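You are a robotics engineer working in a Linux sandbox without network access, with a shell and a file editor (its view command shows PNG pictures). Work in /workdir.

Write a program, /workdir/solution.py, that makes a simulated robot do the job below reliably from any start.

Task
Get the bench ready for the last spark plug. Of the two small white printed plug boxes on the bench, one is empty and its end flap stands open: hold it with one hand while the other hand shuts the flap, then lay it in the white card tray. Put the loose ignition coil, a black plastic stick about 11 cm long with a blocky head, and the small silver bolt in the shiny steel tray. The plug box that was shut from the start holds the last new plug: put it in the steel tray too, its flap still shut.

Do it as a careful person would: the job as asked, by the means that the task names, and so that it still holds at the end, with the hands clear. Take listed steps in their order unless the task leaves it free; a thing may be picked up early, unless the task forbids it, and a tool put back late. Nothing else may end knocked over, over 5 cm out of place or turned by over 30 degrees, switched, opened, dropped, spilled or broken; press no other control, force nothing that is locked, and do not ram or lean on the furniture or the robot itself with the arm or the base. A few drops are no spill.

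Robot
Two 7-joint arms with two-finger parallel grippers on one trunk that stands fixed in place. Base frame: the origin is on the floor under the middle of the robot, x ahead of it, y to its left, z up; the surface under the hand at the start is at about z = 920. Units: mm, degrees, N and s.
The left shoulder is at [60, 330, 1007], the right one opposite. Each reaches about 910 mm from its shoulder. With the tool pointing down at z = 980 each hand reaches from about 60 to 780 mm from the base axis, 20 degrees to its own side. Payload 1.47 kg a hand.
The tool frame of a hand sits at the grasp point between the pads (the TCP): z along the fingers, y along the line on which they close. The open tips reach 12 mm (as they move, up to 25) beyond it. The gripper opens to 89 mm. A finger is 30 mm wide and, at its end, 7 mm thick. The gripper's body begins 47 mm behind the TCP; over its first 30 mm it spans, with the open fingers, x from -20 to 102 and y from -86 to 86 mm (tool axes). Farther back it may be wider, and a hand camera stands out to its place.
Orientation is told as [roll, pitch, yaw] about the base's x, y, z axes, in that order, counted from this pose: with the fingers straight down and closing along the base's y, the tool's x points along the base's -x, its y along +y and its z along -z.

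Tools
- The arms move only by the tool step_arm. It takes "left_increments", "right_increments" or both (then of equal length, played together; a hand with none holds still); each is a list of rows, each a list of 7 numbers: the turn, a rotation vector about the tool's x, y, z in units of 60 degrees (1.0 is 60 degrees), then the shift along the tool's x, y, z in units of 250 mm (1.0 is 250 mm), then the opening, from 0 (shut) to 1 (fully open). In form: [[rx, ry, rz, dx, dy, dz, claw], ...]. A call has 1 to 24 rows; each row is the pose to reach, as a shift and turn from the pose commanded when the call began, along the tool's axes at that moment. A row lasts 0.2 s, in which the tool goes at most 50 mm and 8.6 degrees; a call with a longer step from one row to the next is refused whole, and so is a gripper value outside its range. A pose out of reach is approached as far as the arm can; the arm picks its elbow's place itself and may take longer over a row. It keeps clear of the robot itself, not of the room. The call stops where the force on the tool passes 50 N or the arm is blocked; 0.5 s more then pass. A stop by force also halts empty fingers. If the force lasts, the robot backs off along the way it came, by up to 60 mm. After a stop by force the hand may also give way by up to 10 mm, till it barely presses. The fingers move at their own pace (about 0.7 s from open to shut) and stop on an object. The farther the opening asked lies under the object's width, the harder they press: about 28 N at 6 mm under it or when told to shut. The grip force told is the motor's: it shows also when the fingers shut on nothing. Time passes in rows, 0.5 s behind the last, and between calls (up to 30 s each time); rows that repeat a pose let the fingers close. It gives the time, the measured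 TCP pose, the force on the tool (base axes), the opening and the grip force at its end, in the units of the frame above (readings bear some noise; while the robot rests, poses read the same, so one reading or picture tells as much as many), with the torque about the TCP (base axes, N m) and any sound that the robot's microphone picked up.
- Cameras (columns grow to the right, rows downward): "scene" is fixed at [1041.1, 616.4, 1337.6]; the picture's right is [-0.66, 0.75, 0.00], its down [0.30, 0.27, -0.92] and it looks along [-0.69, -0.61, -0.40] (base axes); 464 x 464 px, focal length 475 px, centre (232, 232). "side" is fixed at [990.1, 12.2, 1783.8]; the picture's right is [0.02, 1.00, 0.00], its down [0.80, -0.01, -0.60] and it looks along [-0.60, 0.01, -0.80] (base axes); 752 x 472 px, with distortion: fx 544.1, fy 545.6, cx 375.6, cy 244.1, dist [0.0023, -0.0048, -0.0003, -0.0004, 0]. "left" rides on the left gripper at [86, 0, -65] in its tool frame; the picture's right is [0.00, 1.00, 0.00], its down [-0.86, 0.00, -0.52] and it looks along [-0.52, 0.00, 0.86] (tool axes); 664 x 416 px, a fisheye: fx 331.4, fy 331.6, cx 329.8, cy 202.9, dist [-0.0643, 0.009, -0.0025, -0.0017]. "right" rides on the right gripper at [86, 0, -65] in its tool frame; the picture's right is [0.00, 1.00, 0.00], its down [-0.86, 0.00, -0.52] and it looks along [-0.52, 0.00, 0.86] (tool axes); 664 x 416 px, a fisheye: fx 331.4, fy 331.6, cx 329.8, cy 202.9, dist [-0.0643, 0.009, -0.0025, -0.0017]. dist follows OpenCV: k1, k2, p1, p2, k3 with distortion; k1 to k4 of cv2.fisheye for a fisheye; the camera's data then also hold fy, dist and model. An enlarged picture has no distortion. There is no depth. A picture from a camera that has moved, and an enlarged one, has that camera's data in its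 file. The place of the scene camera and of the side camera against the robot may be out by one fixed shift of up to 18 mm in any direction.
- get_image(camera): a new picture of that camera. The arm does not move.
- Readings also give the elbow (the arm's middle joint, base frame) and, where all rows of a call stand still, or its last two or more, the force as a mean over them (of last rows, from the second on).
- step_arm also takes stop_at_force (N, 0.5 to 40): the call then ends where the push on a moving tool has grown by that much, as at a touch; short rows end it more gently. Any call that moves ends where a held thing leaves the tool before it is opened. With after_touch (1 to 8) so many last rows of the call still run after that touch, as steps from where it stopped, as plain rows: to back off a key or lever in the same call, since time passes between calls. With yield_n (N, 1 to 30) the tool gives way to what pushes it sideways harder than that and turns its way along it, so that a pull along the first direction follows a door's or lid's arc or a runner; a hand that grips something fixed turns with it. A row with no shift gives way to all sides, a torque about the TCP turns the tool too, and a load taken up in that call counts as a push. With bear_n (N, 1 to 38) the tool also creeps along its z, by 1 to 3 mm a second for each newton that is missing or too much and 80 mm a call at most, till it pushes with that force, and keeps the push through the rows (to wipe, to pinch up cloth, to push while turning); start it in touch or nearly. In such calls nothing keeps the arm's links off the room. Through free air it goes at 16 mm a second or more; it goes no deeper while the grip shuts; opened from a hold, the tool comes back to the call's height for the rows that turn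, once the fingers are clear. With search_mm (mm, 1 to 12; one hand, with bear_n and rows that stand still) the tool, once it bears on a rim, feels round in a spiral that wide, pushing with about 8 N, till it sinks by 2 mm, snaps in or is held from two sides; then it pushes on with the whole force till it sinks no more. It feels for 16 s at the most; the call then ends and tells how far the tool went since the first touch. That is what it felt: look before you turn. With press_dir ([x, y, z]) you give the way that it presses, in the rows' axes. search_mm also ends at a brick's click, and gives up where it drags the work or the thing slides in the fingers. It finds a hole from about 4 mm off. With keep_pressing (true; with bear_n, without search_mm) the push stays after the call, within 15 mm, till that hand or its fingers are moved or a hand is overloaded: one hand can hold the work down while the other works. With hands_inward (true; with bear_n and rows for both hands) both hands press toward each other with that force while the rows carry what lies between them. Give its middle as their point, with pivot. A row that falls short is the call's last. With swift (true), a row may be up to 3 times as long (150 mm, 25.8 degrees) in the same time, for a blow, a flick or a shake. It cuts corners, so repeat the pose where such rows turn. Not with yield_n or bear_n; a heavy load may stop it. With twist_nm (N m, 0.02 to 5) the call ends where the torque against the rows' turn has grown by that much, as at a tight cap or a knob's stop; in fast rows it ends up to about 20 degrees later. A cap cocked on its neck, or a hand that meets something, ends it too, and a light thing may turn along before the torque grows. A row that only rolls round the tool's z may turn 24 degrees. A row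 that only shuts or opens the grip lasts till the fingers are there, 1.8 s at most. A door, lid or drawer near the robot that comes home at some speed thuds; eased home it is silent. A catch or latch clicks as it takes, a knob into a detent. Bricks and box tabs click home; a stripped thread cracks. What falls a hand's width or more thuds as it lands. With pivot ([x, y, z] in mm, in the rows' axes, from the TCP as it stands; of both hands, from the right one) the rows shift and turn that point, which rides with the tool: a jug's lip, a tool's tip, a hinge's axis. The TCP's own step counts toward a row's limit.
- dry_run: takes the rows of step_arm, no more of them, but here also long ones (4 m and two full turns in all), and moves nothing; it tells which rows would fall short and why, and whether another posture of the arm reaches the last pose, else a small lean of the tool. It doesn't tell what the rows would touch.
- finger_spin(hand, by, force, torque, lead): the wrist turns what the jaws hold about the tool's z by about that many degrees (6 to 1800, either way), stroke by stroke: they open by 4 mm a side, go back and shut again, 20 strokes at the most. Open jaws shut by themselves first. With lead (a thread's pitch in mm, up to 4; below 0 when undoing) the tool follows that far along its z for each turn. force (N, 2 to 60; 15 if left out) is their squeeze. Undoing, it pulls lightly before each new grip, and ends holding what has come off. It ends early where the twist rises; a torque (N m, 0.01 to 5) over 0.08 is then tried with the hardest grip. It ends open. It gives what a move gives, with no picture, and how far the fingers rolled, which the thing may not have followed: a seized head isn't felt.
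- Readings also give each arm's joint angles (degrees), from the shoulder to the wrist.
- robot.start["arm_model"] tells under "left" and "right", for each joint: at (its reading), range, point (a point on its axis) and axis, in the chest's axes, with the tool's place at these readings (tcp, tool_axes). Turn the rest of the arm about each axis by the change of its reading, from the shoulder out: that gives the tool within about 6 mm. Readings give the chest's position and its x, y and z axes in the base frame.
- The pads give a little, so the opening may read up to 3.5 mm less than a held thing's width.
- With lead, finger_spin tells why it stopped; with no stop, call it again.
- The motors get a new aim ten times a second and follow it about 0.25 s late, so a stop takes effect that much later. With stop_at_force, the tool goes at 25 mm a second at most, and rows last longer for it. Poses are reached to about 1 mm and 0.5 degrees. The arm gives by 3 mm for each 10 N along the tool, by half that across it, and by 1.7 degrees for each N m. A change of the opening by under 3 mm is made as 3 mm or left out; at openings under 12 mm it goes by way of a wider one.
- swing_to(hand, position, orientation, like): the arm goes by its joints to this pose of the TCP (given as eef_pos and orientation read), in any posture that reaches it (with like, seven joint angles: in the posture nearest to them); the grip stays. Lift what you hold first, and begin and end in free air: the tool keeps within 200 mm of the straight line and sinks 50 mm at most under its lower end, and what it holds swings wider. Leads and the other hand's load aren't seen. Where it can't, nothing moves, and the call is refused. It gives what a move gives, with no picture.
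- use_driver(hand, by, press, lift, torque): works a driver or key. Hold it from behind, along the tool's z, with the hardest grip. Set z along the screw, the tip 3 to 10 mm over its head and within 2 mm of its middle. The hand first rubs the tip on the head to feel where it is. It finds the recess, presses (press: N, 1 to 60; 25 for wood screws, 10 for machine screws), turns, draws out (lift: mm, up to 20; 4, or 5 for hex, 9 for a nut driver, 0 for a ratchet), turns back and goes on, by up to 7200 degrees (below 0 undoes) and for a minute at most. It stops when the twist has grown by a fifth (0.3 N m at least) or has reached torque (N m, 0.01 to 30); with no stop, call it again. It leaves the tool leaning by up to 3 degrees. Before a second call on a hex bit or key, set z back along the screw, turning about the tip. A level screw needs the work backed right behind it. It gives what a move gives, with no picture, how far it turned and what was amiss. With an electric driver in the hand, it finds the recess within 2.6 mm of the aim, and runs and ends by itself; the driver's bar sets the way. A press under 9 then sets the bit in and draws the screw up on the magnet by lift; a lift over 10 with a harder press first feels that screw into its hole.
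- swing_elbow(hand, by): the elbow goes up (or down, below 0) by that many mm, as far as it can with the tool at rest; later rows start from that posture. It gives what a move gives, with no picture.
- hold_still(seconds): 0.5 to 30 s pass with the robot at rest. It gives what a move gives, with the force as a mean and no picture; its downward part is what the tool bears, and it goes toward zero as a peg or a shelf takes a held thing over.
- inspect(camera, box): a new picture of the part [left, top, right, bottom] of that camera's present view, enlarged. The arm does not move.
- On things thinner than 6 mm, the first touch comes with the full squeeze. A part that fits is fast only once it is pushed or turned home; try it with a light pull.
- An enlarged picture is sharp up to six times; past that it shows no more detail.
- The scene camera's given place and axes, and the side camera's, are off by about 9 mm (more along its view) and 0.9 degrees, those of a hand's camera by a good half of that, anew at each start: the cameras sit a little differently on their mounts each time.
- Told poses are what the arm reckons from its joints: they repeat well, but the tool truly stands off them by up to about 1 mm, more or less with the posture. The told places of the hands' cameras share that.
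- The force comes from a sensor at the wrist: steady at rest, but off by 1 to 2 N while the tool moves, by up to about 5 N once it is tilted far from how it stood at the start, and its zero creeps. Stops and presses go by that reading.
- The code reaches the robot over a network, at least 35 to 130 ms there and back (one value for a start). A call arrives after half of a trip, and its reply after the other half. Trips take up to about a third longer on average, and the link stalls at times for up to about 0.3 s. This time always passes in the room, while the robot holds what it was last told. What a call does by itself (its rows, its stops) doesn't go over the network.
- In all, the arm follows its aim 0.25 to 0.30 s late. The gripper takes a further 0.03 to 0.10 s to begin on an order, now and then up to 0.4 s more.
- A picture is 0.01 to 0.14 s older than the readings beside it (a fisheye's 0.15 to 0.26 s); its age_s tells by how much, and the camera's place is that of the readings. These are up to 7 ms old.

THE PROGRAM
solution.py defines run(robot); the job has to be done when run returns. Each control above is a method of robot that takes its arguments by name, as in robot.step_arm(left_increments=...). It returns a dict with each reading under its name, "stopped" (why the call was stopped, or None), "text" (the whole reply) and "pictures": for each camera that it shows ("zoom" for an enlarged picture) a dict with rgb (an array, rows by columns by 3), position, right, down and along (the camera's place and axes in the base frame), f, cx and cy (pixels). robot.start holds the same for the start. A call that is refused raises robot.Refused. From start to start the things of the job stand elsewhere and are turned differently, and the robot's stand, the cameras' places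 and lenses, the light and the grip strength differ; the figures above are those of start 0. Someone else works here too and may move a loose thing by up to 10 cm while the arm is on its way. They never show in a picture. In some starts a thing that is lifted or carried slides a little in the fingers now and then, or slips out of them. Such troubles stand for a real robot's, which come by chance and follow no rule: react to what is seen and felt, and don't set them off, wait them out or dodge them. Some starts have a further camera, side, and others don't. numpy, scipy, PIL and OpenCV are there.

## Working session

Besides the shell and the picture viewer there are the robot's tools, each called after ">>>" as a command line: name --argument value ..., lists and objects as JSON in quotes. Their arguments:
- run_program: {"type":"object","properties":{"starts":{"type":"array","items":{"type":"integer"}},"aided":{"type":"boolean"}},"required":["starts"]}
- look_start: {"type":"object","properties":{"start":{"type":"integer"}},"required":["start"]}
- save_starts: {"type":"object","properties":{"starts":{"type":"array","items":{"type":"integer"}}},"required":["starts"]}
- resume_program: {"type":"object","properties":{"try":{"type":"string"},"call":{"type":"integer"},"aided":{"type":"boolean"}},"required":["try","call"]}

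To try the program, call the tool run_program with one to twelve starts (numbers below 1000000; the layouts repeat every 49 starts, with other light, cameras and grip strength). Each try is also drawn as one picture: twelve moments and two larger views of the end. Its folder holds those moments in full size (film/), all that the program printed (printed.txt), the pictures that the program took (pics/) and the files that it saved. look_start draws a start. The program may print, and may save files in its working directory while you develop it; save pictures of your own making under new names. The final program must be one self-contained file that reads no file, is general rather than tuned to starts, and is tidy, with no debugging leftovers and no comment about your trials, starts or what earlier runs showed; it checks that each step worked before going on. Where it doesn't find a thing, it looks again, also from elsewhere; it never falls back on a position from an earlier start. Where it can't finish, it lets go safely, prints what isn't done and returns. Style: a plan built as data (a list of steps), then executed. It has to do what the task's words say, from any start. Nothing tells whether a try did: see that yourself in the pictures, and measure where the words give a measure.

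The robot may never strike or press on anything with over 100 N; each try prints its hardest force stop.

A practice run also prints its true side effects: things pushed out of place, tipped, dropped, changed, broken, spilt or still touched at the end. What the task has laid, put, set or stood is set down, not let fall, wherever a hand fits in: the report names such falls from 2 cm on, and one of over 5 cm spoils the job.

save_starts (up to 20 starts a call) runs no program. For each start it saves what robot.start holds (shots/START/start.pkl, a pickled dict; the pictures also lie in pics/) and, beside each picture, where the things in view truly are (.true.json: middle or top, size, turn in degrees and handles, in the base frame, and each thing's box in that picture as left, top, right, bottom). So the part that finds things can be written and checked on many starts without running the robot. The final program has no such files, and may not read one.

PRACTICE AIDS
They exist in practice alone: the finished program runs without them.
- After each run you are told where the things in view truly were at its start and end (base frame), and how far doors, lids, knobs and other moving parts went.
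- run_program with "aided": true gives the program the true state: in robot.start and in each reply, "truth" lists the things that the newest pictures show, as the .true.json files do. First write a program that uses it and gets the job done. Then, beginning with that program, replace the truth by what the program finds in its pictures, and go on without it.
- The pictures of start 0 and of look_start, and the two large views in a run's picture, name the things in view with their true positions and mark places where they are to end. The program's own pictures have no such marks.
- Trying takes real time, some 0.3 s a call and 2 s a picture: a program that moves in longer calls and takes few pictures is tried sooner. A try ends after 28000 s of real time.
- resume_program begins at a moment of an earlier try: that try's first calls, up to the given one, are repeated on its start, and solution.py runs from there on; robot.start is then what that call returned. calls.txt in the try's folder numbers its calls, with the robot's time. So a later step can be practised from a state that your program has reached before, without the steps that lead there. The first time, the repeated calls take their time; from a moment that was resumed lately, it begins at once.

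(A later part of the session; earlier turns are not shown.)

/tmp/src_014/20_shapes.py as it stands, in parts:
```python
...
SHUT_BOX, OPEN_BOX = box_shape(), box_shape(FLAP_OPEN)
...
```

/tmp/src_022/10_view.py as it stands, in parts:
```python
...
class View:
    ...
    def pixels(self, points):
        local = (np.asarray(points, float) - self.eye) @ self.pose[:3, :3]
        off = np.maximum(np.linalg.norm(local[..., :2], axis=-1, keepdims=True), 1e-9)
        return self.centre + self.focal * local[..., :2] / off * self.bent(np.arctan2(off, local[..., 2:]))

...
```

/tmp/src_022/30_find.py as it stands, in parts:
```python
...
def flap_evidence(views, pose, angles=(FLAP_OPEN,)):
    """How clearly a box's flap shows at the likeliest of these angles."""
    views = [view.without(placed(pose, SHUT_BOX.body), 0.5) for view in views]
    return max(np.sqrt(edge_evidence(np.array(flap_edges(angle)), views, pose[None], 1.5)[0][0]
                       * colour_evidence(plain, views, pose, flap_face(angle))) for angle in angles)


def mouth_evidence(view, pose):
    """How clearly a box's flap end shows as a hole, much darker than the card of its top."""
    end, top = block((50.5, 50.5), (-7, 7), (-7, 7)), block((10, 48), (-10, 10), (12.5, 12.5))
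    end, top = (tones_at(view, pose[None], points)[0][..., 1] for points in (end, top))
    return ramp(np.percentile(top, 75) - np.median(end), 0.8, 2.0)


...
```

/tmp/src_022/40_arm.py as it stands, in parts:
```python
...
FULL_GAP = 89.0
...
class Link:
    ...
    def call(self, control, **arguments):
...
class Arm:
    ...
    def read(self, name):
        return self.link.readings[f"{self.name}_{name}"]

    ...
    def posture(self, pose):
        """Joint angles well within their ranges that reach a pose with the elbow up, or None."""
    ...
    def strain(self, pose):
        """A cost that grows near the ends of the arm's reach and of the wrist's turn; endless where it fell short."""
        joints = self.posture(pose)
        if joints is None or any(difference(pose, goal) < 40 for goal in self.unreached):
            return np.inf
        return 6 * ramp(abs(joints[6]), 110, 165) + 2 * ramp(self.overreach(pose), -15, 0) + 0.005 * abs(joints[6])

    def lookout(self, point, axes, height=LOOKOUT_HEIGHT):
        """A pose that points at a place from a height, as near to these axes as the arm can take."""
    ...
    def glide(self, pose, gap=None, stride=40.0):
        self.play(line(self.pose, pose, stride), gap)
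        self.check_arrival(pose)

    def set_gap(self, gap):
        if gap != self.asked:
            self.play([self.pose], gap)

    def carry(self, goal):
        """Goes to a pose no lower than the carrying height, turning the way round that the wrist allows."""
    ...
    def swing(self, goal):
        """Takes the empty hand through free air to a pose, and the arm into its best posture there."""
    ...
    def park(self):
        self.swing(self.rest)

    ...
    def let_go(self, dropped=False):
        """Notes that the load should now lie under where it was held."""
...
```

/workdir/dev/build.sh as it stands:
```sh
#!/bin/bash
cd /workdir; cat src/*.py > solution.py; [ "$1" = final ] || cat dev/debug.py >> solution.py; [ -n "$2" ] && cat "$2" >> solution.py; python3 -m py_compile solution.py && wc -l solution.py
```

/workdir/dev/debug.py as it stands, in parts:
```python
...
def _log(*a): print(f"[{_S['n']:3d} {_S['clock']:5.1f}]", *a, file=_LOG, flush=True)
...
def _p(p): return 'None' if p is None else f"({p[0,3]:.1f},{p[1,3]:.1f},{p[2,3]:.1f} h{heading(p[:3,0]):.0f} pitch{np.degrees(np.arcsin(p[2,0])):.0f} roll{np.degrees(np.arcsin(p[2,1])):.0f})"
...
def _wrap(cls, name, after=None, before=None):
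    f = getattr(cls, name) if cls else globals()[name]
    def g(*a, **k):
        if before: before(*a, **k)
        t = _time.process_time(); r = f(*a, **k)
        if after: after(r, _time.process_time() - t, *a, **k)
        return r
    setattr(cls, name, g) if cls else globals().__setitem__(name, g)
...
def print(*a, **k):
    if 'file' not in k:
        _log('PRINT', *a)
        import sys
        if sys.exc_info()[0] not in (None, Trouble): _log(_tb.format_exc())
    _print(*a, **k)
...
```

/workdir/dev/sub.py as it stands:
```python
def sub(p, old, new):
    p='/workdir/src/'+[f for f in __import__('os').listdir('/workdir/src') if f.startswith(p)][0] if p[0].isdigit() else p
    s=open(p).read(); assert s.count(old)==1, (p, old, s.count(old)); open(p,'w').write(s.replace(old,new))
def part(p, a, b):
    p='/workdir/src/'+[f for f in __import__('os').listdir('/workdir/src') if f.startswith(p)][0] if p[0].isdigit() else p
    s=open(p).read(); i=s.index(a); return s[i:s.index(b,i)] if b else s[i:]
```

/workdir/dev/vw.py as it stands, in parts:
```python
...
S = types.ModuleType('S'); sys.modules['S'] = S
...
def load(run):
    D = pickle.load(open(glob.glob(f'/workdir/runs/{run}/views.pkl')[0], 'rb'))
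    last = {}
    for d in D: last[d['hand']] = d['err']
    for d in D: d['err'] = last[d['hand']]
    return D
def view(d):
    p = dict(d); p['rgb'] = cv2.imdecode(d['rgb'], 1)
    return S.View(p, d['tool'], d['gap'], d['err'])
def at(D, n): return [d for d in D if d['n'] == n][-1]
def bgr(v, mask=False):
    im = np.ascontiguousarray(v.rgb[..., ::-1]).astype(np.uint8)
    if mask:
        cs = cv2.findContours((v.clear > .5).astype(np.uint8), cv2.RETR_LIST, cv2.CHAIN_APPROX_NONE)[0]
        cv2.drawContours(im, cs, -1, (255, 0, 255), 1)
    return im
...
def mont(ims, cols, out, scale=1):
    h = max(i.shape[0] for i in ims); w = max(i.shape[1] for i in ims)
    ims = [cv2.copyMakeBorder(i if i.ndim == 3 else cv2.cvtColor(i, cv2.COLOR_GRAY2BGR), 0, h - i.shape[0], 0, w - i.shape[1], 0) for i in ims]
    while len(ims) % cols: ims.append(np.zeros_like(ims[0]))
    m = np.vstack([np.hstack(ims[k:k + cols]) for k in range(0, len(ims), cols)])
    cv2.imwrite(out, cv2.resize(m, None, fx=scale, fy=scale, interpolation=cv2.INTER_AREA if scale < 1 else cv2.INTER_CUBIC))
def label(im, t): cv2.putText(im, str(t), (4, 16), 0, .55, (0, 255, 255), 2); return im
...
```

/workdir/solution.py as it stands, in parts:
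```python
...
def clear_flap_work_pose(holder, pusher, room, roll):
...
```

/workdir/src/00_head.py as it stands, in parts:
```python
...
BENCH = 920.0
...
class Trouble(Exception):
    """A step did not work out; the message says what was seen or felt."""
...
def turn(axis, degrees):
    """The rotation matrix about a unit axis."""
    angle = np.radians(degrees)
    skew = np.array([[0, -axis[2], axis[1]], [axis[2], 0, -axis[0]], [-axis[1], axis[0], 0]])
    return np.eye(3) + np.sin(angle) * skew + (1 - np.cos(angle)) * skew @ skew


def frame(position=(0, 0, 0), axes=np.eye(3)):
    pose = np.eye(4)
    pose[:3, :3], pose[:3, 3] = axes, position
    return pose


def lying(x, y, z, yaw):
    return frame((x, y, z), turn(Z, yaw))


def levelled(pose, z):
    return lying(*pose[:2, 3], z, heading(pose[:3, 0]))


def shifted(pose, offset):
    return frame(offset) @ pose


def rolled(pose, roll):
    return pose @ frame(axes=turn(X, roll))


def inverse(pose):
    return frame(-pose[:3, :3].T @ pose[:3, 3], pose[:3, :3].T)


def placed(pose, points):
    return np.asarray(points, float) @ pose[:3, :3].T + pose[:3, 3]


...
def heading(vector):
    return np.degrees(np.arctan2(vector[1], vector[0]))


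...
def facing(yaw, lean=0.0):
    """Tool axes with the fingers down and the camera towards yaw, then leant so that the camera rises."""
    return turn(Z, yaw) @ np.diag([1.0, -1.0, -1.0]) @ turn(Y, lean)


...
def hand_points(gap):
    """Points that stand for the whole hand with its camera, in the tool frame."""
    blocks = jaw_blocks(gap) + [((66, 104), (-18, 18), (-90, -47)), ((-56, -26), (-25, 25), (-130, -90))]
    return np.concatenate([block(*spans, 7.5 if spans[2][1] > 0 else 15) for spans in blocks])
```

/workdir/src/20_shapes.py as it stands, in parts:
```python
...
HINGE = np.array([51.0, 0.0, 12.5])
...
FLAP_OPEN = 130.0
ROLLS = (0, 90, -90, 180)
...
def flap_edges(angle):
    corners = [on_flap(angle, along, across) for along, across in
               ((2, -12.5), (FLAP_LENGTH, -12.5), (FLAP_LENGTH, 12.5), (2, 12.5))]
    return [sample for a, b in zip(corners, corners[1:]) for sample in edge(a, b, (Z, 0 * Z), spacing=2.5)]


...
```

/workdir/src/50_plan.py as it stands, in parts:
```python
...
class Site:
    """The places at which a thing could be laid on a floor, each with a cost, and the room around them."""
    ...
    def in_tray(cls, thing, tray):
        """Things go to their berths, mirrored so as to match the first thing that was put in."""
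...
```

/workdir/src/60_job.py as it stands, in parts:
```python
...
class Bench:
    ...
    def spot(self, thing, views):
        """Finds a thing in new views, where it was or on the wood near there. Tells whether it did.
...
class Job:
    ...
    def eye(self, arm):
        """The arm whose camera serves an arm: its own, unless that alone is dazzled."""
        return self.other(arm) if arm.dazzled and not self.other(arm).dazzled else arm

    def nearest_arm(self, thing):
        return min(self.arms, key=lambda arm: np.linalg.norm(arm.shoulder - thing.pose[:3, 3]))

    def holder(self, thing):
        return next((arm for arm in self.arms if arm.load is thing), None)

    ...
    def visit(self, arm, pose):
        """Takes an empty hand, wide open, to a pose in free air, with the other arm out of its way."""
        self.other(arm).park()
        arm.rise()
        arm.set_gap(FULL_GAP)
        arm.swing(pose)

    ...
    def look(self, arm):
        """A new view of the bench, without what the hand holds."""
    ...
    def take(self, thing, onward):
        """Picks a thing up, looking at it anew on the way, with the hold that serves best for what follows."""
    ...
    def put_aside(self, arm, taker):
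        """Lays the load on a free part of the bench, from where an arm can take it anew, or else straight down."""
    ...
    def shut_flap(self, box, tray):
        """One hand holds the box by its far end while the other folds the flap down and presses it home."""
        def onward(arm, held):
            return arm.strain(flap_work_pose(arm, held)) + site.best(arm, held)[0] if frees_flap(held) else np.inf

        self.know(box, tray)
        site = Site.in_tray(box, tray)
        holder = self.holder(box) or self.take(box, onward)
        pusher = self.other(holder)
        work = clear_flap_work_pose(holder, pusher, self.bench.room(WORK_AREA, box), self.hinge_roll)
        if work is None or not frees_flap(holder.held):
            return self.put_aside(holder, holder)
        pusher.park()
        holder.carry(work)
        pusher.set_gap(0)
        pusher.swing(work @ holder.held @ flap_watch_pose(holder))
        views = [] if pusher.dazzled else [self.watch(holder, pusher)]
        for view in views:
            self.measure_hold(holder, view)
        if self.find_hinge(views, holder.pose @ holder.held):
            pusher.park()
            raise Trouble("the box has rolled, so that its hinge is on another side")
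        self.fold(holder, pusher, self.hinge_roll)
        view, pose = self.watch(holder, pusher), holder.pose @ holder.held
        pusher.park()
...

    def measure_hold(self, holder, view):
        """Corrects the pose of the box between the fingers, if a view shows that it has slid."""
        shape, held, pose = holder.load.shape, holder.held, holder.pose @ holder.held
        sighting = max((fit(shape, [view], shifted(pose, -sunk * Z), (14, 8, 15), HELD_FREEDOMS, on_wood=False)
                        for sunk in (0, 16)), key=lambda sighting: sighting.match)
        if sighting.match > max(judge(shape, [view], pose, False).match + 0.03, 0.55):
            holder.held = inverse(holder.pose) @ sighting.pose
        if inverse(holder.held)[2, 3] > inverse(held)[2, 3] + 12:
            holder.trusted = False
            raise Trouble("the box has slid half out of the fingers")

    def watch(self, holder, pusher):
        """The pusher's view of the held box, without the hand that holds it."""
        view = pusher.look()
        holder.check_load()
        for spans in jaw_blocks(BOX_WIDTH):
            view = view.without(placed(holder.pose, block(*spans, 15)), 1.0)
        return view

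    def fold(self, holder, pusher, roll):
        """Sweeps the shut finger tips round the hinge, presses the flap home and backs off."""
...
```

```bash
cd /workdir && cat > dev/rollrig.py <<'E'


# ---- DEV: roll the empty box by dropping it from a rolled hand
_PLANS = [[1], [-1], [1, 1], [-1, -1]]
_rig = {}
_cf = clear_flap_work_pose
def clear_flap_work_pose(holder, pusher, room, roll):
    if 'todo' not in _rig:
        st = holder.link.robot.start
        _rig['todo'] = list(_PLANS[_RIGMODE if _RIGMODE is not None else int(abs(st['right_eef_pos'][0] * 10 + st['left_eef_pos'][1] * 10)) % 4])
    work = _cf(holder, pusher, room, roll)
    if not _rig['todo']: return work
    sign = _rig['todo'].pop(); pusher.park()
    base = _cf(holder, pusher, room, 0); holder.carry(base); base = base @ holder.held
    for yaw in (0, 30, -30, 60, -60, 90, -90):
        p = rolled(levelled(base, BENCH + 120) @ lying(0, 0, 0, yaw), 62 * sign) @ inverse(holder.held)
        if holder.posture(p) is not None: break
    holder.glide(shifted(holder.pose, 50 * Z)); holder.glide(p)
    holder.glide(shifted(p, (BENCH + 14 - placed(p, hand_points(70))[:, 2].min()) * Z))
    g = holder.asked / FULL_GAP; key = holder.name + '_increments'; here = holder.pose
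    holder.link.call('step_arm', **{key: [[0] * 6 + [0.75]] * 6})
    holder.link.call('step_arm', **{key: [[0, 0, 0, 0, 0, -0.08 * k, 0.75] for k in (1, 2, 3)]})
    holder.link.call('step_arm', **{key: [[0] * 6 + [g]]})
    _log('INJECT roll', sign, _p(here @ holder.held), 'left', _rig['todo'])
    holder.let_go(dropped=True); holder.released.pose = holder.released.fell_at = levelled(here @ inverse(inverse(here) @ holder.released.pose) @ inverse(here) @ holder.released.pose @ inverse(here) @ holder.released.pose, 0) if False else holder.released.pose
    holder.glide(shifted(holder.pose, 60 * Z)); holder.glide(frame(base[:3, 3] * (1, 1, 0) + (BENCH + 170) * Z, facing(heading(p[:3, 0]))))
    raise Trouble('injected drop')
_wrap(Job, 'find_hinge', lambda r, dt, j, views, pose: _log('HINGE', j.hinge_roll, r, dict(j.failed_folds)))
_RIGMODE = None
E
python3 - <<'E'
p='/workdir/dev/rollrig.py'; s=open(p).read()
a=s.index("    holder.let_go(dropped=True);"); b=s.index("\n",a)
s=s[:a]+"    lay = levelled(here @ holder.held, BENCH + 12.5); holder.let_go(dropped=True); holder.released.pose = holder.released.fell_at = lay"+s[b:]
open(p,'w').write(s)
E
dev/build.sh dbg dev/rollrig.py
```

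```text
1943 solution.py
```

```bash
cd /workdir && cat > /tmp/t2.py <<'E'
import sys; sys.path.insert(0,'dev')
from vw import *
import re
def pose_of(t):
    x,y,z,h,p,r = map(float, t)
    return S.lying(x,y,z,h) @ S.frame(axes=S.turn(S.Y,-p))
ims=[]
for run in ['022_start140','022_start143','022_start144','022_start147','024_start159','025_start171']:
    D=load(run)
    l=[l for l in open('runs/'+run+'/log.txt') if '] held ' in l][0]
    n=int(l[1:4]); ps=re.findall(r'\(([-\d.]+),([-\d.]+),([-\d.]+) h([-\d]+) pitch([-\d]+) roll([-\d]+)\)', l)
    pose=pose_of(ps[1] if 'TAKEN' in l else ps[0]); v=view(at(D,n))
    im=bgr(v,True)
    c=v.pixels(S.placed(pose,S.HINGE[None]))[0].astype(int)
    im=cv2.resize(im,None,fx=3,fy=3,interpolation=cv2.INTER_CUBIC)
    for r,col in zip(S.ROLLS,[(0,0,255),(0,255,0),(255,0,0),(0,255,255)]):
        for u in v.pixels(S.placed(S.rolled(pose,r),np.array(S.flap_edges(130))[:,:3])): cv2.circle(im,(int(3*u[0]+1),int(3*u[1]+1)),1,col,-1)
    x0,y0=max(3*c[0]-300,0),max(3*c[1]-250,0)
    ims.append(label(im[y0:y0+500,x0:x0+600].copy(),run))
mont(ims,3,'/tmp/m.png')
E
python3 /tmp/t2.py
```

```text
(no output)
```

View /tmp/m.png

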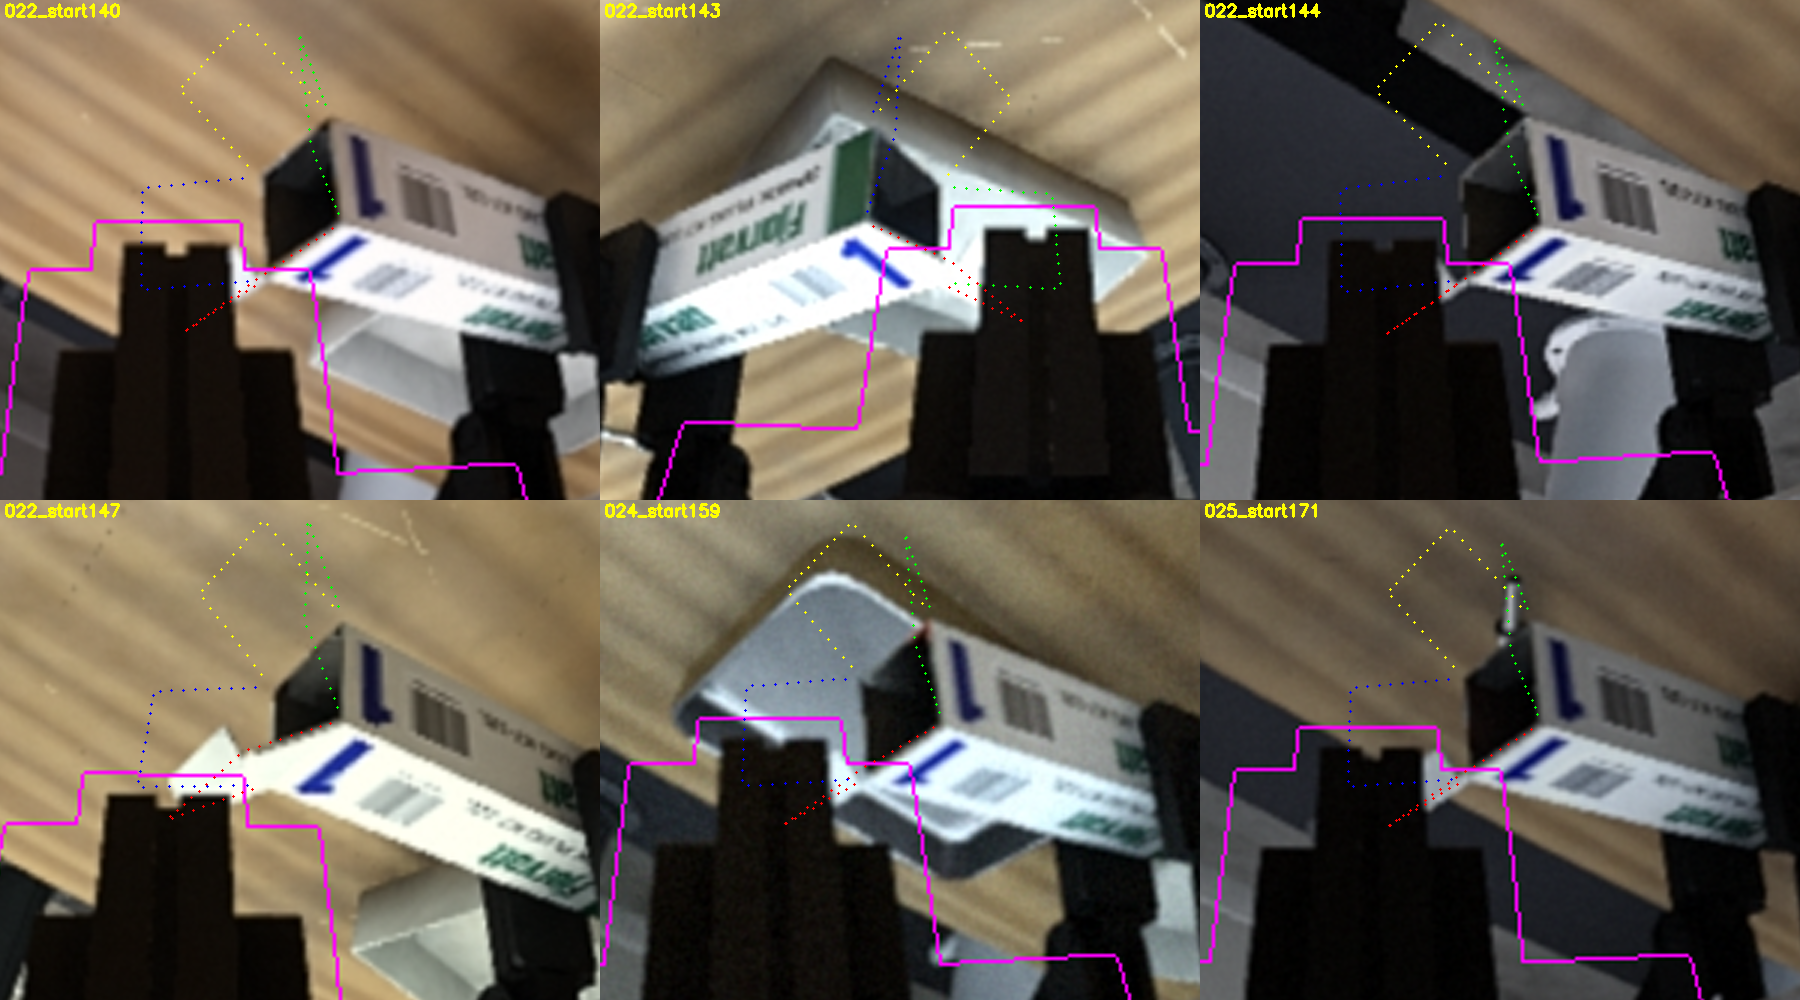

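```bash
cd /workdir && python3 - <<'E'
import glob,re
tot=0;no=[]
for f in sorted(glob.glob('runs/*/log.txt')):
    s=open(f).read()
    m=len(re.findall(r'\] mouth ',s)); c=len(re.findall(r'click',s))
    if m:
        tot+=1
        if c==0 or m>1: no.append((f,m,c,re.findall(r'\] mouth (\S+)',s)))
print(tot); [print(x) for x in no]
E
grep -h -o "click[a-z ]*\|thud[a-z ]*" runs/*/log.txt | sort | uniq -c
```

```text
84
     93 click
      5 thud
```

```bash
cd /workdir && cat > /tmp/ed2.py <<'E'
exec(open('dev/sub.py').read())
sub('60', '''        site = Site.in_tray(box, tray)
        holder = self.holder(box) or self.take(box, onward)
''', '''        if not self.holder(box) and (box.fell_at is not None or self.failed_folds):
            self.find_hinge(box)
        site = Site.in_tray(box, tray)
        holder = self.holder(box) or self.take(box, onward)
''')
sub('60', part('60', '''        views = [] if pusher.dazzled''', '    def measure_hold'), '''        if not pusher.dazzled:
            self.measure_hold(holder, self.watch(holder, pusher))
        self.fold(holder, pusher, self.hinge_roll)
        view, pose = self.watch(holder, pusher), holder.pose @ holder.held
        pusher.park()
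        if not self.link.clicks or mouth_evidence(view, pose) > 0.5:
            self.failed_folds[self.hinge_roll] += 1
            holder.trusted = False
            raise Trouble("the flap has not clicked home")
        box.shapes, box.shape = (SHUT_BOX,), SHUT_BOX

    def find_hinge(self, box):
        """Sees from three sides how far a box has rolled; a side on which folding has failed counts for less."""
        def likelihood(roll):
            return (flap_evidence(views, rolled(box.pose, roll), (90, 110, FLAP_OPEN)) - 0.0005 * abs(roll)
                    - 0.3 * self.failed_folds[roll])

        arm, mouth, views = self.eye(self.nearest_arm(box)), placed(box.pose, HINGE), []
        for yaw in (-75, 0, 75):
            self.visit(arm, arm.lookout(mouth, facing(heading(box.pose[:3, 0]) + yaw, -10)))
            views.append(arm.look())
        self.bench.spot(box, views)
        self.hinge_roll = max(ROLLS, key=likelihood)

''')
p='dev/rollrig.py'; s=open(p).read()
s=s.replace("lambda r, dt, j, views, pose: _log('HINGE', j.hinge_roll, r, dict(j.failed_folds))","lambda r, dt, j, box: _log('HINGE', j.hinge_roll, dict(j.failed_folds), _p(box.pose))")
open(p,'w').write(s)
E
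python3 /tmp/ed2.py && cat src/*.py | awk 'length>120' ; dev/build.sh dbg dev/rollrig.py; python3 - <<'E'
import pickle,glob
for d in sorted(glob.glob('/workdir/shots/*/start.pkl'), key=lambda p:int(p.split('/')[-2]))[:24]:
    st=pickle.load(open(d,'rb')); print(d.split('/')[-2], int(abs(st['right_eef_pos'][0] * 10 + st['left_eef_pos'][1] * 10)) % 4, end='; ')
E
```

```text
1941 solution.py
0 1; 1 1; 2 1; 3 1; 4 1; 5 1; 6 3; 7 2; 8 2; 9 1; 10 2; 11 2; 12 3; 13 1; 14 0; 15 2; 16 0; 17 2; 18 2; 19 2; 20 3; 21 3; 22 0; 23 3; 
```

>>> run_program --starts '[0,14,7,6]'

```text
start 0: the program ran to its end; ended at 326 s after 172 calls; force stops 0; side effects: none; picture: runs/027_start0/film.png
truly, at the start (base frame, mm): number 1 plug box middle [427.0, -310.0, 932.0], turned -158.0 degrees; end flap middle [371.0, -332.0, 953.0], turned to 130.0 degrees (shut 0.0, open 170.0); white card tray middle [324.0, -133.0, 935.0], turned 76.0 degrees; coil bolt middle [305.0, 154.0, 925.0], turned -90.0 degrees; steel parts tray middle [281.0, 301.0, 932.0], turned 0.0 degrees; ignition coil middle [707.0, 339.0, 932.0], turned -82.0 degrees; number 3 plug box middle [650.0, -150.0, 932.0], turned -90.0 degrees; cardboard plug sleeve middle [473.0, -80.0, 927.0], turned -80.0 degrees; cardboard plug sleeve middle [514.0, -154.0, 927.0], turned -150.0 degrees; old number 2 spark plug middle [660.0, 111.0, 927.0], turned 96.0 degrees; old number 1 spark plug middle [646.0, 166.0, 927.0], turned 113.0 degrees; blue rag middle [545.0, -535.0, 926.0], its own corners [[473.0, -677.0, 923.0], [478.0, -676.0, 929.0], [480.0, -395.0, 929.0], [476.0, -396.0, 923.0]], 53% lying open; end flap middle [650.0, -200.0, 932.0], turned to 0.0 degrees (shut 0.0, open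 170.0)
truly, at the end (base frame, mm): number 1 plug box middle [324.0, -132.0, 936.0], turned 76.0 degrees; end flap middle [336.0, -83.0, 936.0], turned to 0.0 degrees (shut 0.0, open 170.0); white card tray middle [324.0, -133.0, 935.0], turned 76.0 degrees; coil bolt middle [329.0, 334.0, 929.0], turned -33.0 degrees; steel parts tray middle [281.0, 301.0, 932.0], turned 0.0 degrees; ignition coil middle [298.0, 287.0, 936.0], turned 0.0 degrees; number 3 plug box middle [266.0, 321.0, 936.0], turned 0.0 degrees; end flap middle [316.0, 321.0, 936.0], turned to 0.0 degrees (shut 0.0, open 170.0); blue rag middle [545.0, -535.0, 926.0], its own corners [[473.0, -677.0, 923.0], [478.0, -676.0, 929.0], [480.0, -395.0, 929.0], [476.0, -396.0, 923.0]], 53% lying open; red screwdriver middle [585.0, 565.0, 933.0], turned -31.0 degrees
truly, parts that move: end flap turns from 0 (shut) to 170 (open) degrees: 130 at the start, 130 to 130 on the way, 130 at the end; end flap turns from 0 (shut) to 170 (open) degrees: 0 at the start, 0 to 0 on the way, 0 at the end; end flap turns from 0 (shut) to 170 (open) degrees: 130 at the start, -0 to 130 on the way, 0 at the end; blue ratchet square drive turns from 0 (shut) to 360 (open) degrees: 0 at the start, 0 to 0 on the way, 0 at the end; blue ratchet reverse lever turns from -25 (shut) to 25 (open) degrees: 25 at the start, 25 to 25 on the way, 25 at the end; end flap turns from 0 (shut) to 170 (open) degrees: 130 at the start, 130 to 130 on the way, 130 at the end; end flap turns from 0 (shut) to 170 (open) degrees: 130 at the start, 130 to 130 on the way, 130 at the end; end flap turns from 0 (shut) to 170 (open) degrees: 130 at the start, 130 to 130 on the way, 130 at the end
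Trying to shut the flap of the empty box: injected drop.
The bench is ready.

start 14: the program ran to its end; ended at 322 s after 173 calls; force stops 0; side effects: none; picture: runs/027_start14/film.png
truly, at the start (base frame, mm): number 1 plug box middle [526.0, -287.0, 932.0], turned -91.0 degrees; end flap middle [524.0, -348.0, 953.0], turned to 130.0 degrees (shut 0.0, open 170.0); white card tray middle [334.0, -132.0, 935.0], turned 40.0 degrees; coil bolt middle [355.0, 153.0, 925.0], turned -90.0 degrees; steel parts tray middle [489.0, 279.0, 932.0], turned 67.0 degrees; ignition coil middle [757.0, 339.0, 932.0], turned -82.0 degrees; number 3 plug box middle [700.0, -150.0, 932.0], turned -90.0 degrees; cardboard plug sleeve middle [523.0, -80.0, 927.0], turned -80.0 degrees; cardboard plug sleeve middle [564.0, -154.0, 927.0], turned -150.0 degrees
truly, at the end (base frame, mm): number 1 plug box middle [331.0, -134.0, 936.0], turned -140.0 degrees; end flap middle [293.0, -167.0, 936.0], turned to 0.0 degrees (shut 0.0, open 170.0); white card tray middle [334.0, -132.0, 935.0], turned 40.0 degrees; coil bolt middle [502.0, 223.0, 929.0], turned -146.0 degrees; steel parts tray middle [489.0, 279.0, 932.0], turned 67.0 degrees; ignition coil middle [474.0, 272.0, 936.0], turned -112.0 degrees; number 3 plug box middle [513.0, 284.0, 936.0], turned -114.0 degrees; blue rag middle [594.0, -535.0, 926.0], its own corners [[523.0, -677.0, 923.0], [528.0, -676.0, 929.0], [530.0, -395.0, 929.0], [525.0, -396.0, 923.0]], 53% lying open; end flap middle [493.0, 238.0, 936.0], turned to 0.0 degrees (shut 0.0, open 170.0); red screwdriver middle [635.0, 565.0, 933.0], turned -31.0 degrees
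truly, parts that move: end flap turns from 0 (shut) to 170 (open) degrees: 130 at the start, 0 to 130 on the way, 0 at the end; blue ratchet square drive turns from 0 (shut) to 360 (open) degrees: 0 at the start, 0 to 0 on the way, 0 at the end; blue ratchet reverse lever turns from -25 (shut) to 25 (open) degrees: 25 at the start, 25 to 25 on the way, 25 at the end; end flap turns from 0 (shut) to 170 (open) degrees: 130 at the start, 130 to 130 on the way, 130 at the end; end flap turns from 0 (shut) to 170 (open) degrees: 0 at the start, 0 to 0 on the way, 0 at the end; end flap turns from 0 (shut) to 170 (open) degrees: 130 at the start, 130 to 130 on the way, 130 at the end; end flap turns from 0 (shut) to 170 (open) degrees: 130 at the start, 130 to 130 on the way, 130 at the end; end flap turns from 0 (shut) to 170 (open) degrees: 130 at the start, 130 to 130 on the way, 130 at the end
Trying to shut the flap of the empty box: injected drop.
The bench is ready.

start 7: the program ran to its end; ended at 422 s after 227 calls; force stops 0; side effects: none; picture: runs/027_start7/film.png
truly, at the start (base frame, mm): number 1 plug box middle [393.0, -237.0, 932.0], turned 164.0 degrees; end flap middle [335.0, -220.0, 953.0], turned to 130.0 degrees (shut 0.0, open 170.0); white card tray middle [319.0, -73.0, 935.0], turned 6.0 degrees; coil bolt middle [305.0, 204.0, 925.0], turned -90.0 degrees; steel parts tray middle [428.0, 350.0, 932.0], turned 98.0 degrees; ignition coil middle [707.0, 389.0, 932.0], turned -82.0 degrees; number 3 plug box middle [650.0, -100.0, 932.0], turned -90.0 degrees; cardboard plug sleeve middle [473.0, -30.0, 927.0], turned -80.0 degrees; cardboard plug sleeve middle [514.0, -104.0, 927.0], turned -150.0 degrees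; old number 1 spark plug middle [646.0, 216.0, 927.0], turned 113.0 degrees; old number 2 spark plug middle [660.0, 161.0, 927.0], turned 96.0 degrees
truly, at the end (base frame, mm): number 1 plug box middle [279.0, -71.0, 936.0], turned -175.0 degrees; end flap middle [229.0, -75.0, 936.0], turned to 0.0 degrees (shut 0.0, open 170.0); white card tray middle [281.0, -71.0, 935.0], turned 5.0 degrees; coil bolt middle [468.0, 309.0, 929.0], turned -114.0 degrees; steel parts tray middle [428.0, 350.0, 932.0], turned 98.0 degrees; ignition coil middle [418.0, 337.0, 936.0], turned -82.0 degrees; number 3 plug box middle [446.0, 367.0, 936.0], turned -82.0 degrees; end flap middle [453.0, 318.0, 936.0], turned to 0.0 degrees (shut 0.0, open 170.0); blue rag middle [545.0, -485.0, 926.0], its own corners [[473.0, -627.0, 923.0], [478.0, -626.0, 929.0], [480.0, -345.0, 929.0], [476.0, -346.0, 923.0]], 53% lying open; red screwdriver middle [585.0, 615.0, 933.0], turned -31.0 degrees
truly, parts that move: end flap turns from 0 (shut) to 170 (open) degrees: 130 at the start, 0 to 130 on the way, 0 at the end; blue ratchet square drive turns from 0 (shut) to 360 (open) degrees: 0 at the start, 0 to 0 on the way, 0 at the end; blue ratchet reverse lever turns from -25 (shut) to 25 (open) degrees: 25 at the start, 25 to 25 on the way, 25 at the end; end flap turns from 0 (shut) to 170 (open) degrees: 130 at the start, 130 to 130 on the way, 130 at the end; end flap turns from 0 (shut) to 170 (open) degrees: 0 at the start, 0 to 0 on the way, 0 at the end; end flap turns from 0 (shut) to 170 (open) degrees: 130 at the start, 130 to 130 on the way, 130 at the end; end flap turns from 0 (shut) to 170 (open) degrees: 130 at the start, 130 to 130 on the way, 130 at the end; end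 flap turns from 0 (shut) to 170 (open) degrees: 130 at the start, 130 to 130 on the way, 130 at the end
Trying to shut the flap of the empty box: the right hand fell short of [ 513.   28. 1071.].
Trying to shut the flap of the empty box: injected drop.
Trying to lay the empty box in the card tray: the card tray is not where it was.
The bench is ready.

start 6: the program ran to its end; ended at 385 s after 205 calls; force stops 0; side effects: none; picture: runs/027_start6/film.png
truly, at the start (base frame, mm): number 1 plug box middle [655.0, -240.0, 932.0], turned 120.0 degrees; end flap middle [625.0, -188.0, 953.0], turned to 130.0 degrees (shut 0.0, open 170.0); white card tray middle [309.0, -218.0, 935.0], turned 43.0 degrees; coil bolt middle [305.0, 203.0, 925.0], turned -90.0 degrees; steel parts tray middle [483.0, 297.0, 932.0], turned -176.0 degrees; ignition coil middle [707.0, 389.0, 932.0], turned -82.0 degrees; number 3 plug box middle [650.0, -100.0, 932.0], turned -90.0 degrees; cardboard plug sleeve middle [514.0, -104.0, 927.0], turned -150.0 degrees; cardboard plug sleeve middle [473.0, -30.0, 927.0], turned -80.0 degrees
truly, at the end (base frame, mm): number 1 plug box middle [308.0, -219.0, 936.0], turned -138.0 degrees; end flap middle [271.0, -253.0, 936.0], turned to 0.0 degrees (shut 0.0, open 170.0); white card tray middle [309.0, -218.0, 935.0], turned 43.0 degrees; coil bolt middle [439.0, 260.0, 929.0], turned 152.0 degrees; steel parts tray middle [483.0, 297.0, 932.0], turned -175.0 degrees; ignition coil middle [471.0, 308.0, 936.0], turned -176.0 degrees; number 3 plug box middle [499.0, 277.0, 936.0], turned 4.0 degrees; blue rag middle [544.0, -485.0, 926.0], its own corners [[473.0, -627.0, 923.0], [478.0, -626.0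, 929.0], [480.0, -345.0, 929.0], [476.0, -346.0, 923.0]], 53% lying open; red screwdriver middle [585.0, 615.0, 933.0], turned -31.0 degrees; end flap middle [549.0, 281.0, 936.0], turned to 0.0 degrees (shut 0.0, open 170.0)
truly, parts that move: end flap turns from 0 (shut) to 170 (open) degrees: 130 at the start, 0 to 130 on the way, 0 at the end; blue ratchet square drive turns from 0 (shut) to 360 (open) degrees: 0 at the start, 0 to 0 on the way, 0 at the end; blue ratchet reverse lever turns from -25 (shut) to 25 (open) degrees: 25 at the start, 25 to 25 on the way, 25 at the end; end flap turns from 0 (shut) to 170 (open) degrees: 130 at the start, 130 to 130 on the way, 130 at the end; end flap turns from 0 (shut) to 170 (open) degrees: 0 at the start, 0 to 0 on the way, 0 at the end; end flap turns from 0 (shut) to 170 (open) degrees: 130 at the start, 130 to 130 on the way, 130 at the end; end flap turns from 0 (shut) to 170 (open) degrees: 130 at the start, 130 to 130 on the way, 130 at the end; end flap turns from 0 (shut) to 170 (open) degrees: 130 at the start, 130 to 130 on the way, 130 at the end
Trying to shut the flap of the empty box: injected drop.
Trying to shut the flap of the empty box: injected drop.
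The bench is ready.
```

```bash
cd /workdir && for s in 0 14 7 6; do echo == $s; awk '/INJECT/{f=1} /===== lay/{f=0} f' runs/027_start$s/log.txt | grep -v '^\[[ 0-9.]*\]    ' | sed 's/ pitch-\?0 roll-\?0//g' | cut -c1-170; grep click runs/027_start$s/log.txt | cut -c1-150; done
```

```text
== 0
[ 49 106.3] INJECT roll -1 (470.0,24.4,978.6 h90 pitch0 roll-62) left []
[ 51 110.5] PRINT Trying to shut the flap of the empty box: injected drop.
[ 51 110.5] ===== shut the flap of the empty box
[ 54 113.8] spot empty box M0.68* e0.59 m0.72 in0.98 ar0.19 seen1.00 (489.3,17.8,932.5 h78)  [[0.68, 0.22, -0.06]]  0.5s
[ 64 131.6] spot empty box M0.79* e0.62 m0.84 in0.93 ar0.02 seen1.00 (489.8,18.0,932.5 h78)  [[0.79, 0.03, 0.02]]  1.0s
[ 64 131.6] flap 0.71 []
[ 64 131.6] flap 0.25 []
[ 64 131.6] flap 0.32 []
[ 64 131.6] flap 0.11 []
[ 64 131.6] HINGE 0 {} (489.8,18.0,932.5 h78)
[ 64 131.6] grasp empty box left along -20 flip 180 lean 0 roll 0 skew -40 open 74 crowd 10.4 onward 1.2 1.8s
[ 67 137.6] spot empty box M0.58* e0.53 m0.41 in0.99 ar0.12 seen1.00 (489.4,17.3,932.5 h78)  [[0.58, 0.3, -0.06]]  0.4s
[ 67 137.6] grasp empty box left along -28 flip 180 lean 0 roll 0 skew 0 open 41 crowd 0.0 onward 1.1 0.1s
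[ 71 142.4] spot empty box M0.84* e0.72 m0.87 in0.90 ar0.11 seen0.89 (489.0,18.4,932.5 h78)  [[0.84, 0.48, 0.12]]  0.4s
[ 81 162.8] held empty box nominal 0.85 (409.9,35.1,1023.4 h-90 pitch15 roll0) fit 0.85 M0.70* e0.78 m0.27 in0.74 ar0.05 seen0.34 (409.9,35.8,1023.2 h-90 pitch15 roll0)  
[ 88 179.0] mouth 0.00 []
[ 84 172.2]    step_ r 10 [410.6, -34.8, 1051.4] q [31, -11, 3, 118, 14, 65, 119] gap 0.0 21.8 F [-0.1, -0.9, 0.0] STOP row 10 (right hand): the force
== 14
[ 50 113.5] INJECT roll 1 (450.6,-15.6,977.0 h60 pitch0 roll62) left []
[ 52 116.9] PRINT Trying to shut the flap of the empty box: injected drop.
[ 52 116.9] ===== shut the flap of the empty box
[ 55 119.4] spot empty box M0.85* e0.73 m0.56 in1.00 ar0.06 seen1.00 (464.4,-37.3,932.5 h100)  [[0.85, 0.27, -0.05]]  0.6s
[ 64 131.6] spot empty box M0.86* e0.70 m0.89 in0.90 ar0.02 seen1.00 (464.8,-37.0,932.5 h101)  [[0.86, 0.12, 0.05]]  1.0s
[ 64 131.6] flap 0.72 []
[ 64 131.6] flap 0.28 []
[ 64 131.6] flap 0.27 []
[ 64 131.6] flap 0.09 []
[ 64 131.6] HINGE 0 {} (464.8,-37.0,932.5 h101)
[ 64 131.6] grasp empty box right along -20 flip 180 lean 0 roll 0 skew 0 open 41 crowd 0.0 onward 0.9 0.3s
[ 67 139.8] spot empty box M0.93* e0.76 m0.90 in0.92 ar0.05 seen1.00 (464.6,-37.4,932.5 h101)  [[0.93, 0.32, 0.03]]  0.4s
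[ 67 139.8] grasp empty box right along -20 flip 180 lean 0 roll 0 skew 0 open 41 crowd 0.8 onward 0.9 0.2s
[ 70 143.1] spot empty box M0.94* e0.83 m1.00 in0.81 ar0.10 seen1.00 (464.6,-37.3,932.5 h100)  [[0.8, 0.34, 0.3]]  0.4s
[ 79 157.5] held empty box nominal 0.72 (510.6,105.1,1023.3 h90 pitch15 roll0) fit 0.90 M0.71* e0.79 m0.42 in0.65 ar0.03 seen0.39 (510.6,102.8,1020.9 h90 pitch15 roll0) T
[ 86 173.1] mouth 0.00 []
[ 81 164.2]    step_ l 16 [510.7, 177.7, 1050.5] q [14, -4, -3, 109, 16, 72, 97] gap 0.0 23.1 F [-0.1, 0.0, -0.3]  click
== 7
[ 49 106.0] INJECT roll 1 (470.3,85.2,976.6 h60 pitch-0 roll62) left [1]
[ 50 107.3] TEXT right hand out of reach, approached as far as the arm can: row 2 (row 2: the arm is stretched; short by 28.0 mm and 0.0 degrees)
[ 50 107.3] PRINT Trying to shut the flap of the empty box: the right hand fell short of [ 513.   28. 1071.].
[ 50 107.3] ===== shut the flap of the empty box
[ 54 111.9] spot empty box M0.87* e0.70 m0.85 in0.92 ar0.01 seen0.91 (451.2,87.0,932.5 h70)  [[0.87, 0.29, -0.02]]  0.6s
[ 64 125.9] spot empty box M0.80* e0.65 m0.76 in0.92 ar0.02 seen1.00 (452.3,85.2,932.5 h70)  [[0.8, 0.07, 0.03]]  1.0s
[ 64 125.9] flap 0.70 []
[ 64 125.9] flap 0.24 []
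[ 64 125.9] flap 0.27 []
[ 64 125.9] flap 0.07 []
[ 64 125.9] HINGE 0 {} (452.3,85.2,932.5 h70)
[ 64 125.9] grasp empty box left along -28 flip 180 lean 0 roll 0 skew 0 open 41 crowd 0.0 onward 1.3 0.2s
[ 67 133.9] spot empty box M0.80* e0.68 m0.58 in0.97 ar0.03 seen1.00 (451.3,85.5,932.5 h70)  [[0.8, 0.16, 0.11]]  0.5s
[ 67 133.9] grasp empty box left along -28 flip 180 lean 0 roll 0 skew 0 open 41 crowd 0.0 onward 1.3 0.2s
[ 70 137.3] spot empty box M0.89* e0.81 m0.95 in0.80 ar0.14 seen0.87 (451.4,86.1,932.5 h70)  [[0.89, 0.54, 0.45]]  0.6s
[ 82 165.8] INJECT roll 1 (451.1,-144.7,978.4 h-90 pitch0 roll62) left []
[ 84 169.7] PRINT Trying to shut the flap of the empty box: injected drop.
[ 84 169.7] ===== shut the flap of the empty box
[ 87 172.2] spot empty box M0.96* e0.80 m0.87 in0.92 ar0.04 seen1.00 (450.3,-116.8,932.5 h-69)  [[0.96, 0.3, 0.06]]  0.4s
[ 97 188.4] spot empty box M0.79* e0.64 m0.77 in0.93 ar0.02 seen1.00 (450.1,-116.6,932.5 h-69)  [[0.79, 0.03, -0.06]]  0.8s
[ 97 188.4] flap 0.69 []
[ 97 188.4] flap 0.30 []
[ 97 188.4] flap 0.28 []
[ 97 188.4] flap 0.09 []
[ 97 188.4] HINGE 0 {} (450.1,-116.6,932.5 h-69)
[ 97 188.4] grasp empty box right along -28 flip 180 lean 0 roll 0 skew 0 open 41 crowd 0.0 onward 1.1 0.1s
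[100 193.4] spot empty box M0.95* e0.79 m0.94 in0.87 ar0.03 seen1.00 (450.5,-116.4,932.5 h-69)  [[0.95, 0.45, 0.06]]  0.4s
[100 193.4] grasp empty box right along -28 flip 180 lean 0 roll 0 skew 0 open 41 crowd 0.0 onward 1.1 0.1s
[103 196.6] spot empty box M0.89* e0.83 m0.96 in0.75 ar0.13 seen0.87 (450.7,-116.7,932.5 h-69)  [[0.89, 0.52, 0.25]]  0.4s
[113 217.5] held empty box nominal 0.58 (470.4,85.3,1024.6 h90 pitch15 roll-0) fit 0.89 M0.73* e0.79 m0.42 in0.70 ar0.03 seen0.36 (470.4,81.5,1021.9 h90 pitch14 roll-0) T
[120 234.3] mouth 0.00 []
[115 225.1]    step_ l 16 [470.6, 158.6, 1051.1] q [17, -11, -1, 117, 16, 70, 100] gap 0.0 23.5 F [-0.1, 0.1, -0.1]  click
== 6
[ 49 105.1] INJECT roll -1 (409.5,66.9,978.5 h90 pitch-0 roll-62) left [-1]
[ 51 109.3] PRINT Trying to shut the flap of the empty box: injected drop.
[ 51 109.3] ===== shut the flap of the empty box
[ 54 112.5] spot empty box M0.88* e0.73 m0.91 in0.92 ar0.11 seen1.00 (397.0,45.9,932.5 h68)  [[0.88, 0.15, 0.04]]  0.6s
[ 64 128.1] spot empty box M0.79* e0.69 m0.55 in0.94 ar0.02 seen1.00 (397.2,46.3,932.5 h68)  [[0.79, 0.09, 0.03]]  1.0s
[ 64 128.1] flap 0.73 []
[ 64 128.1] flap 0.26 []
[ 64 128.1] flap 0.25 []
[ 64 128.1] flap 0.10 []
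[ 64 128.1] HINGE 0 {} (397.2,46.3,932.5 h68)
[ 64 128.1] grasp empty box left along -28 flip 180 lean 0 roll 0 skew 0 open 41 crowd 0.0 onward 1.4 0.2s
[ 67 135.8] spot empty box M0.99* e0.81 m0.88 in0.96 ar0.04 seen1.00 (396.3,45.6,932.5 h68)  [[0.99, 0.47, 0.08]]  0.5s
[ 67 135.8] grasp empty box left along -28 flip 180 lean 0 roll 0 skew 0 open 41 crowd 0.0 onward 1.4 0.2s
[ 70 139.0] spot empty box M0.91* e0.84 m0.97 in0.82 ar0.21 seen0.84 (396.3,45.0,932.5 h68)  [[0.91, 0.62, 0.43]]  0.4s
[ 82 163.6] INJECT roll -1 (410.8,-84.6,977.9 h-60 pitch0 roll-62) left []
[ 84 167.0] PRINT Trying to shut the flap of the empty box: injected drop.
[ 84 167.0] ===== shut the flap of the empty box
[ 87 169.4] spot empty box M0.98* e0.82 m0.85 in0.97 ar0.07 seen1.00 (400.1,-59.7,932.5 h-80)  [[0.98, 0.48, 0.01]]  0.4s
[ 97 189.2] spot empty box M0.83* e0.72 m0.60 in0.94 ar0.02 seen1.00 (400.3,-61.0,932.5 h-80)  [[0.83, 0.08, 0.06]]  0.7s
[ 97 189.2] flap 0.78 []
[ 97 189.2] flap 0.28 []
[ 97 189.2] flap 0.29 []
[ 97 189.2] flap 0.09 []
[ 97 189.2] HINGE 0 {} (400.3,-61.0,932.5 h-80)
[ 97 189.2] grasp empty box right along -35 flip 180 lean 0 roll 0 skew 0 open 41 crowd 10.4 onward 0.8 0.4s
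[100 194.2] spot empty box M0.94* e0.78 m0.90 in0.91 ar0.06 seen1.00 (400.8,-60.4,932.5 h-80)  [[0.94, 0.47, 0.08]]  0.4s
[100 194.2] grasp empty box right along -28 flip 180 lean 0 roll 0 skew 40 open 74 crowd 14.1 onward 0.9 1.2s
[104 199.8] spot empty box M0.86* e0.81 m0.52 in0.98 ar0.17 seen0.72 (401.0,-60.4,932.5 h-79)  [[0.86, 0.37, 0.27]]  0.4s
[114 223.3] held empty box nominal 0.45 (470.0,85.5,1023.7 h90 pitch15 roll0) fit 0.76 M0.69* e0.75 m0.07 in0.87 ar0.02 seen0.35 (470.0,99.5,1029.2 h90 pitch15 roll0) TAK
[121 239.2] mouth 0.00 []
[117 232.7]    step_ l 10 [470.8, 168.1, 1057.4] q [15, -11, -1, 116, 15, 72, 101] gap 0.0 21.9 F [-0.2, 0.7, 0.1] STOP row 10 (left hand): the force 
```

```bash
cd /workdir && cat > dev/rollrig.py <<'E'


# ---- DEV: roll the empty box by handing it over a quarter turn apart
_PLANS = [[1], [-1], [1, 1], [-1, -1]]
_rig = {}
_cf = clear_flap_work_pose
def clear_flap_work_pose(holder, pusher, room, roll):
    if 'todo' not in _rig:
        st = holder.link.robot.start
        _rig['todo'] = list(_PLANS[int(abs(st['right_eef_pos'][0] * 10 + st['left_eef_pos'][1] * 10)) % 4])
    if not _rig['todo']: return _cf(holder, pusher, room, roll)
    sign = _rig['todo'].pop(); pusher.park(); job = _S['job']; box = holder.load
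    best = None
    for yaw, x in product(range(0, 360, 15), (400, 480, 560)):
        b = rolled(lying(x, 0, BENCH + 170, yaw), 45 * sign); b2 = rolled(b, -90 * sign)
        h = b @ inverse(holder.held); t = b2 @ frame((25, 0, 14), facing(0)); t0 = b2 @ frame((25, 0, 74), facing(0))
        if h[1, 2] * holder.side > -0.5 or t[1, 2] * pusher.side > -0.5: continue
        c = holder.strain(h) + pusher.strain(t) + pusher.strain(t0)
        if best is None or c < best[0]: best = c, b2, h, t, t0
    c, b2, h, t, t0 = best; _log('INJECT plan', c)
    holder.glide(shifted(holder.pose, 40 * Z)); holder.carry(h)
    pusher.swing(t0); pusher.glide(t, 55, 10); pusher.set_gap(20)
    holder.let_go(); holder.released = None; holder.set_gap(55)
    pusher.load, pusher.held, pusher.trusted = box, inverse(pusher.pose) @ b2, True
    holder.glide(holder.pose @ frame(-70 * Z), stride=15); holder.park()
    pusher.glide(levelled(b2, BENCH + 130) @ inverse(pusher.held))
    job.put_aside(pusher, pusher); box.fell_at = box.pose; box.detour = 13
    _log('INJECT roll', sign, _p(box.pose), 'left', _rig['todo'])
    raise Trouble('injected roll')
_wrap(Job, 'find_hinge', lambda r, dt, j, box: _log('HINGE', j.hinge_roll, dict(j.failed_folds), _p(box.pose)))
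E
dev/build.sh dbg dev/rollrig.py
```

```text
1942 solution.py
```

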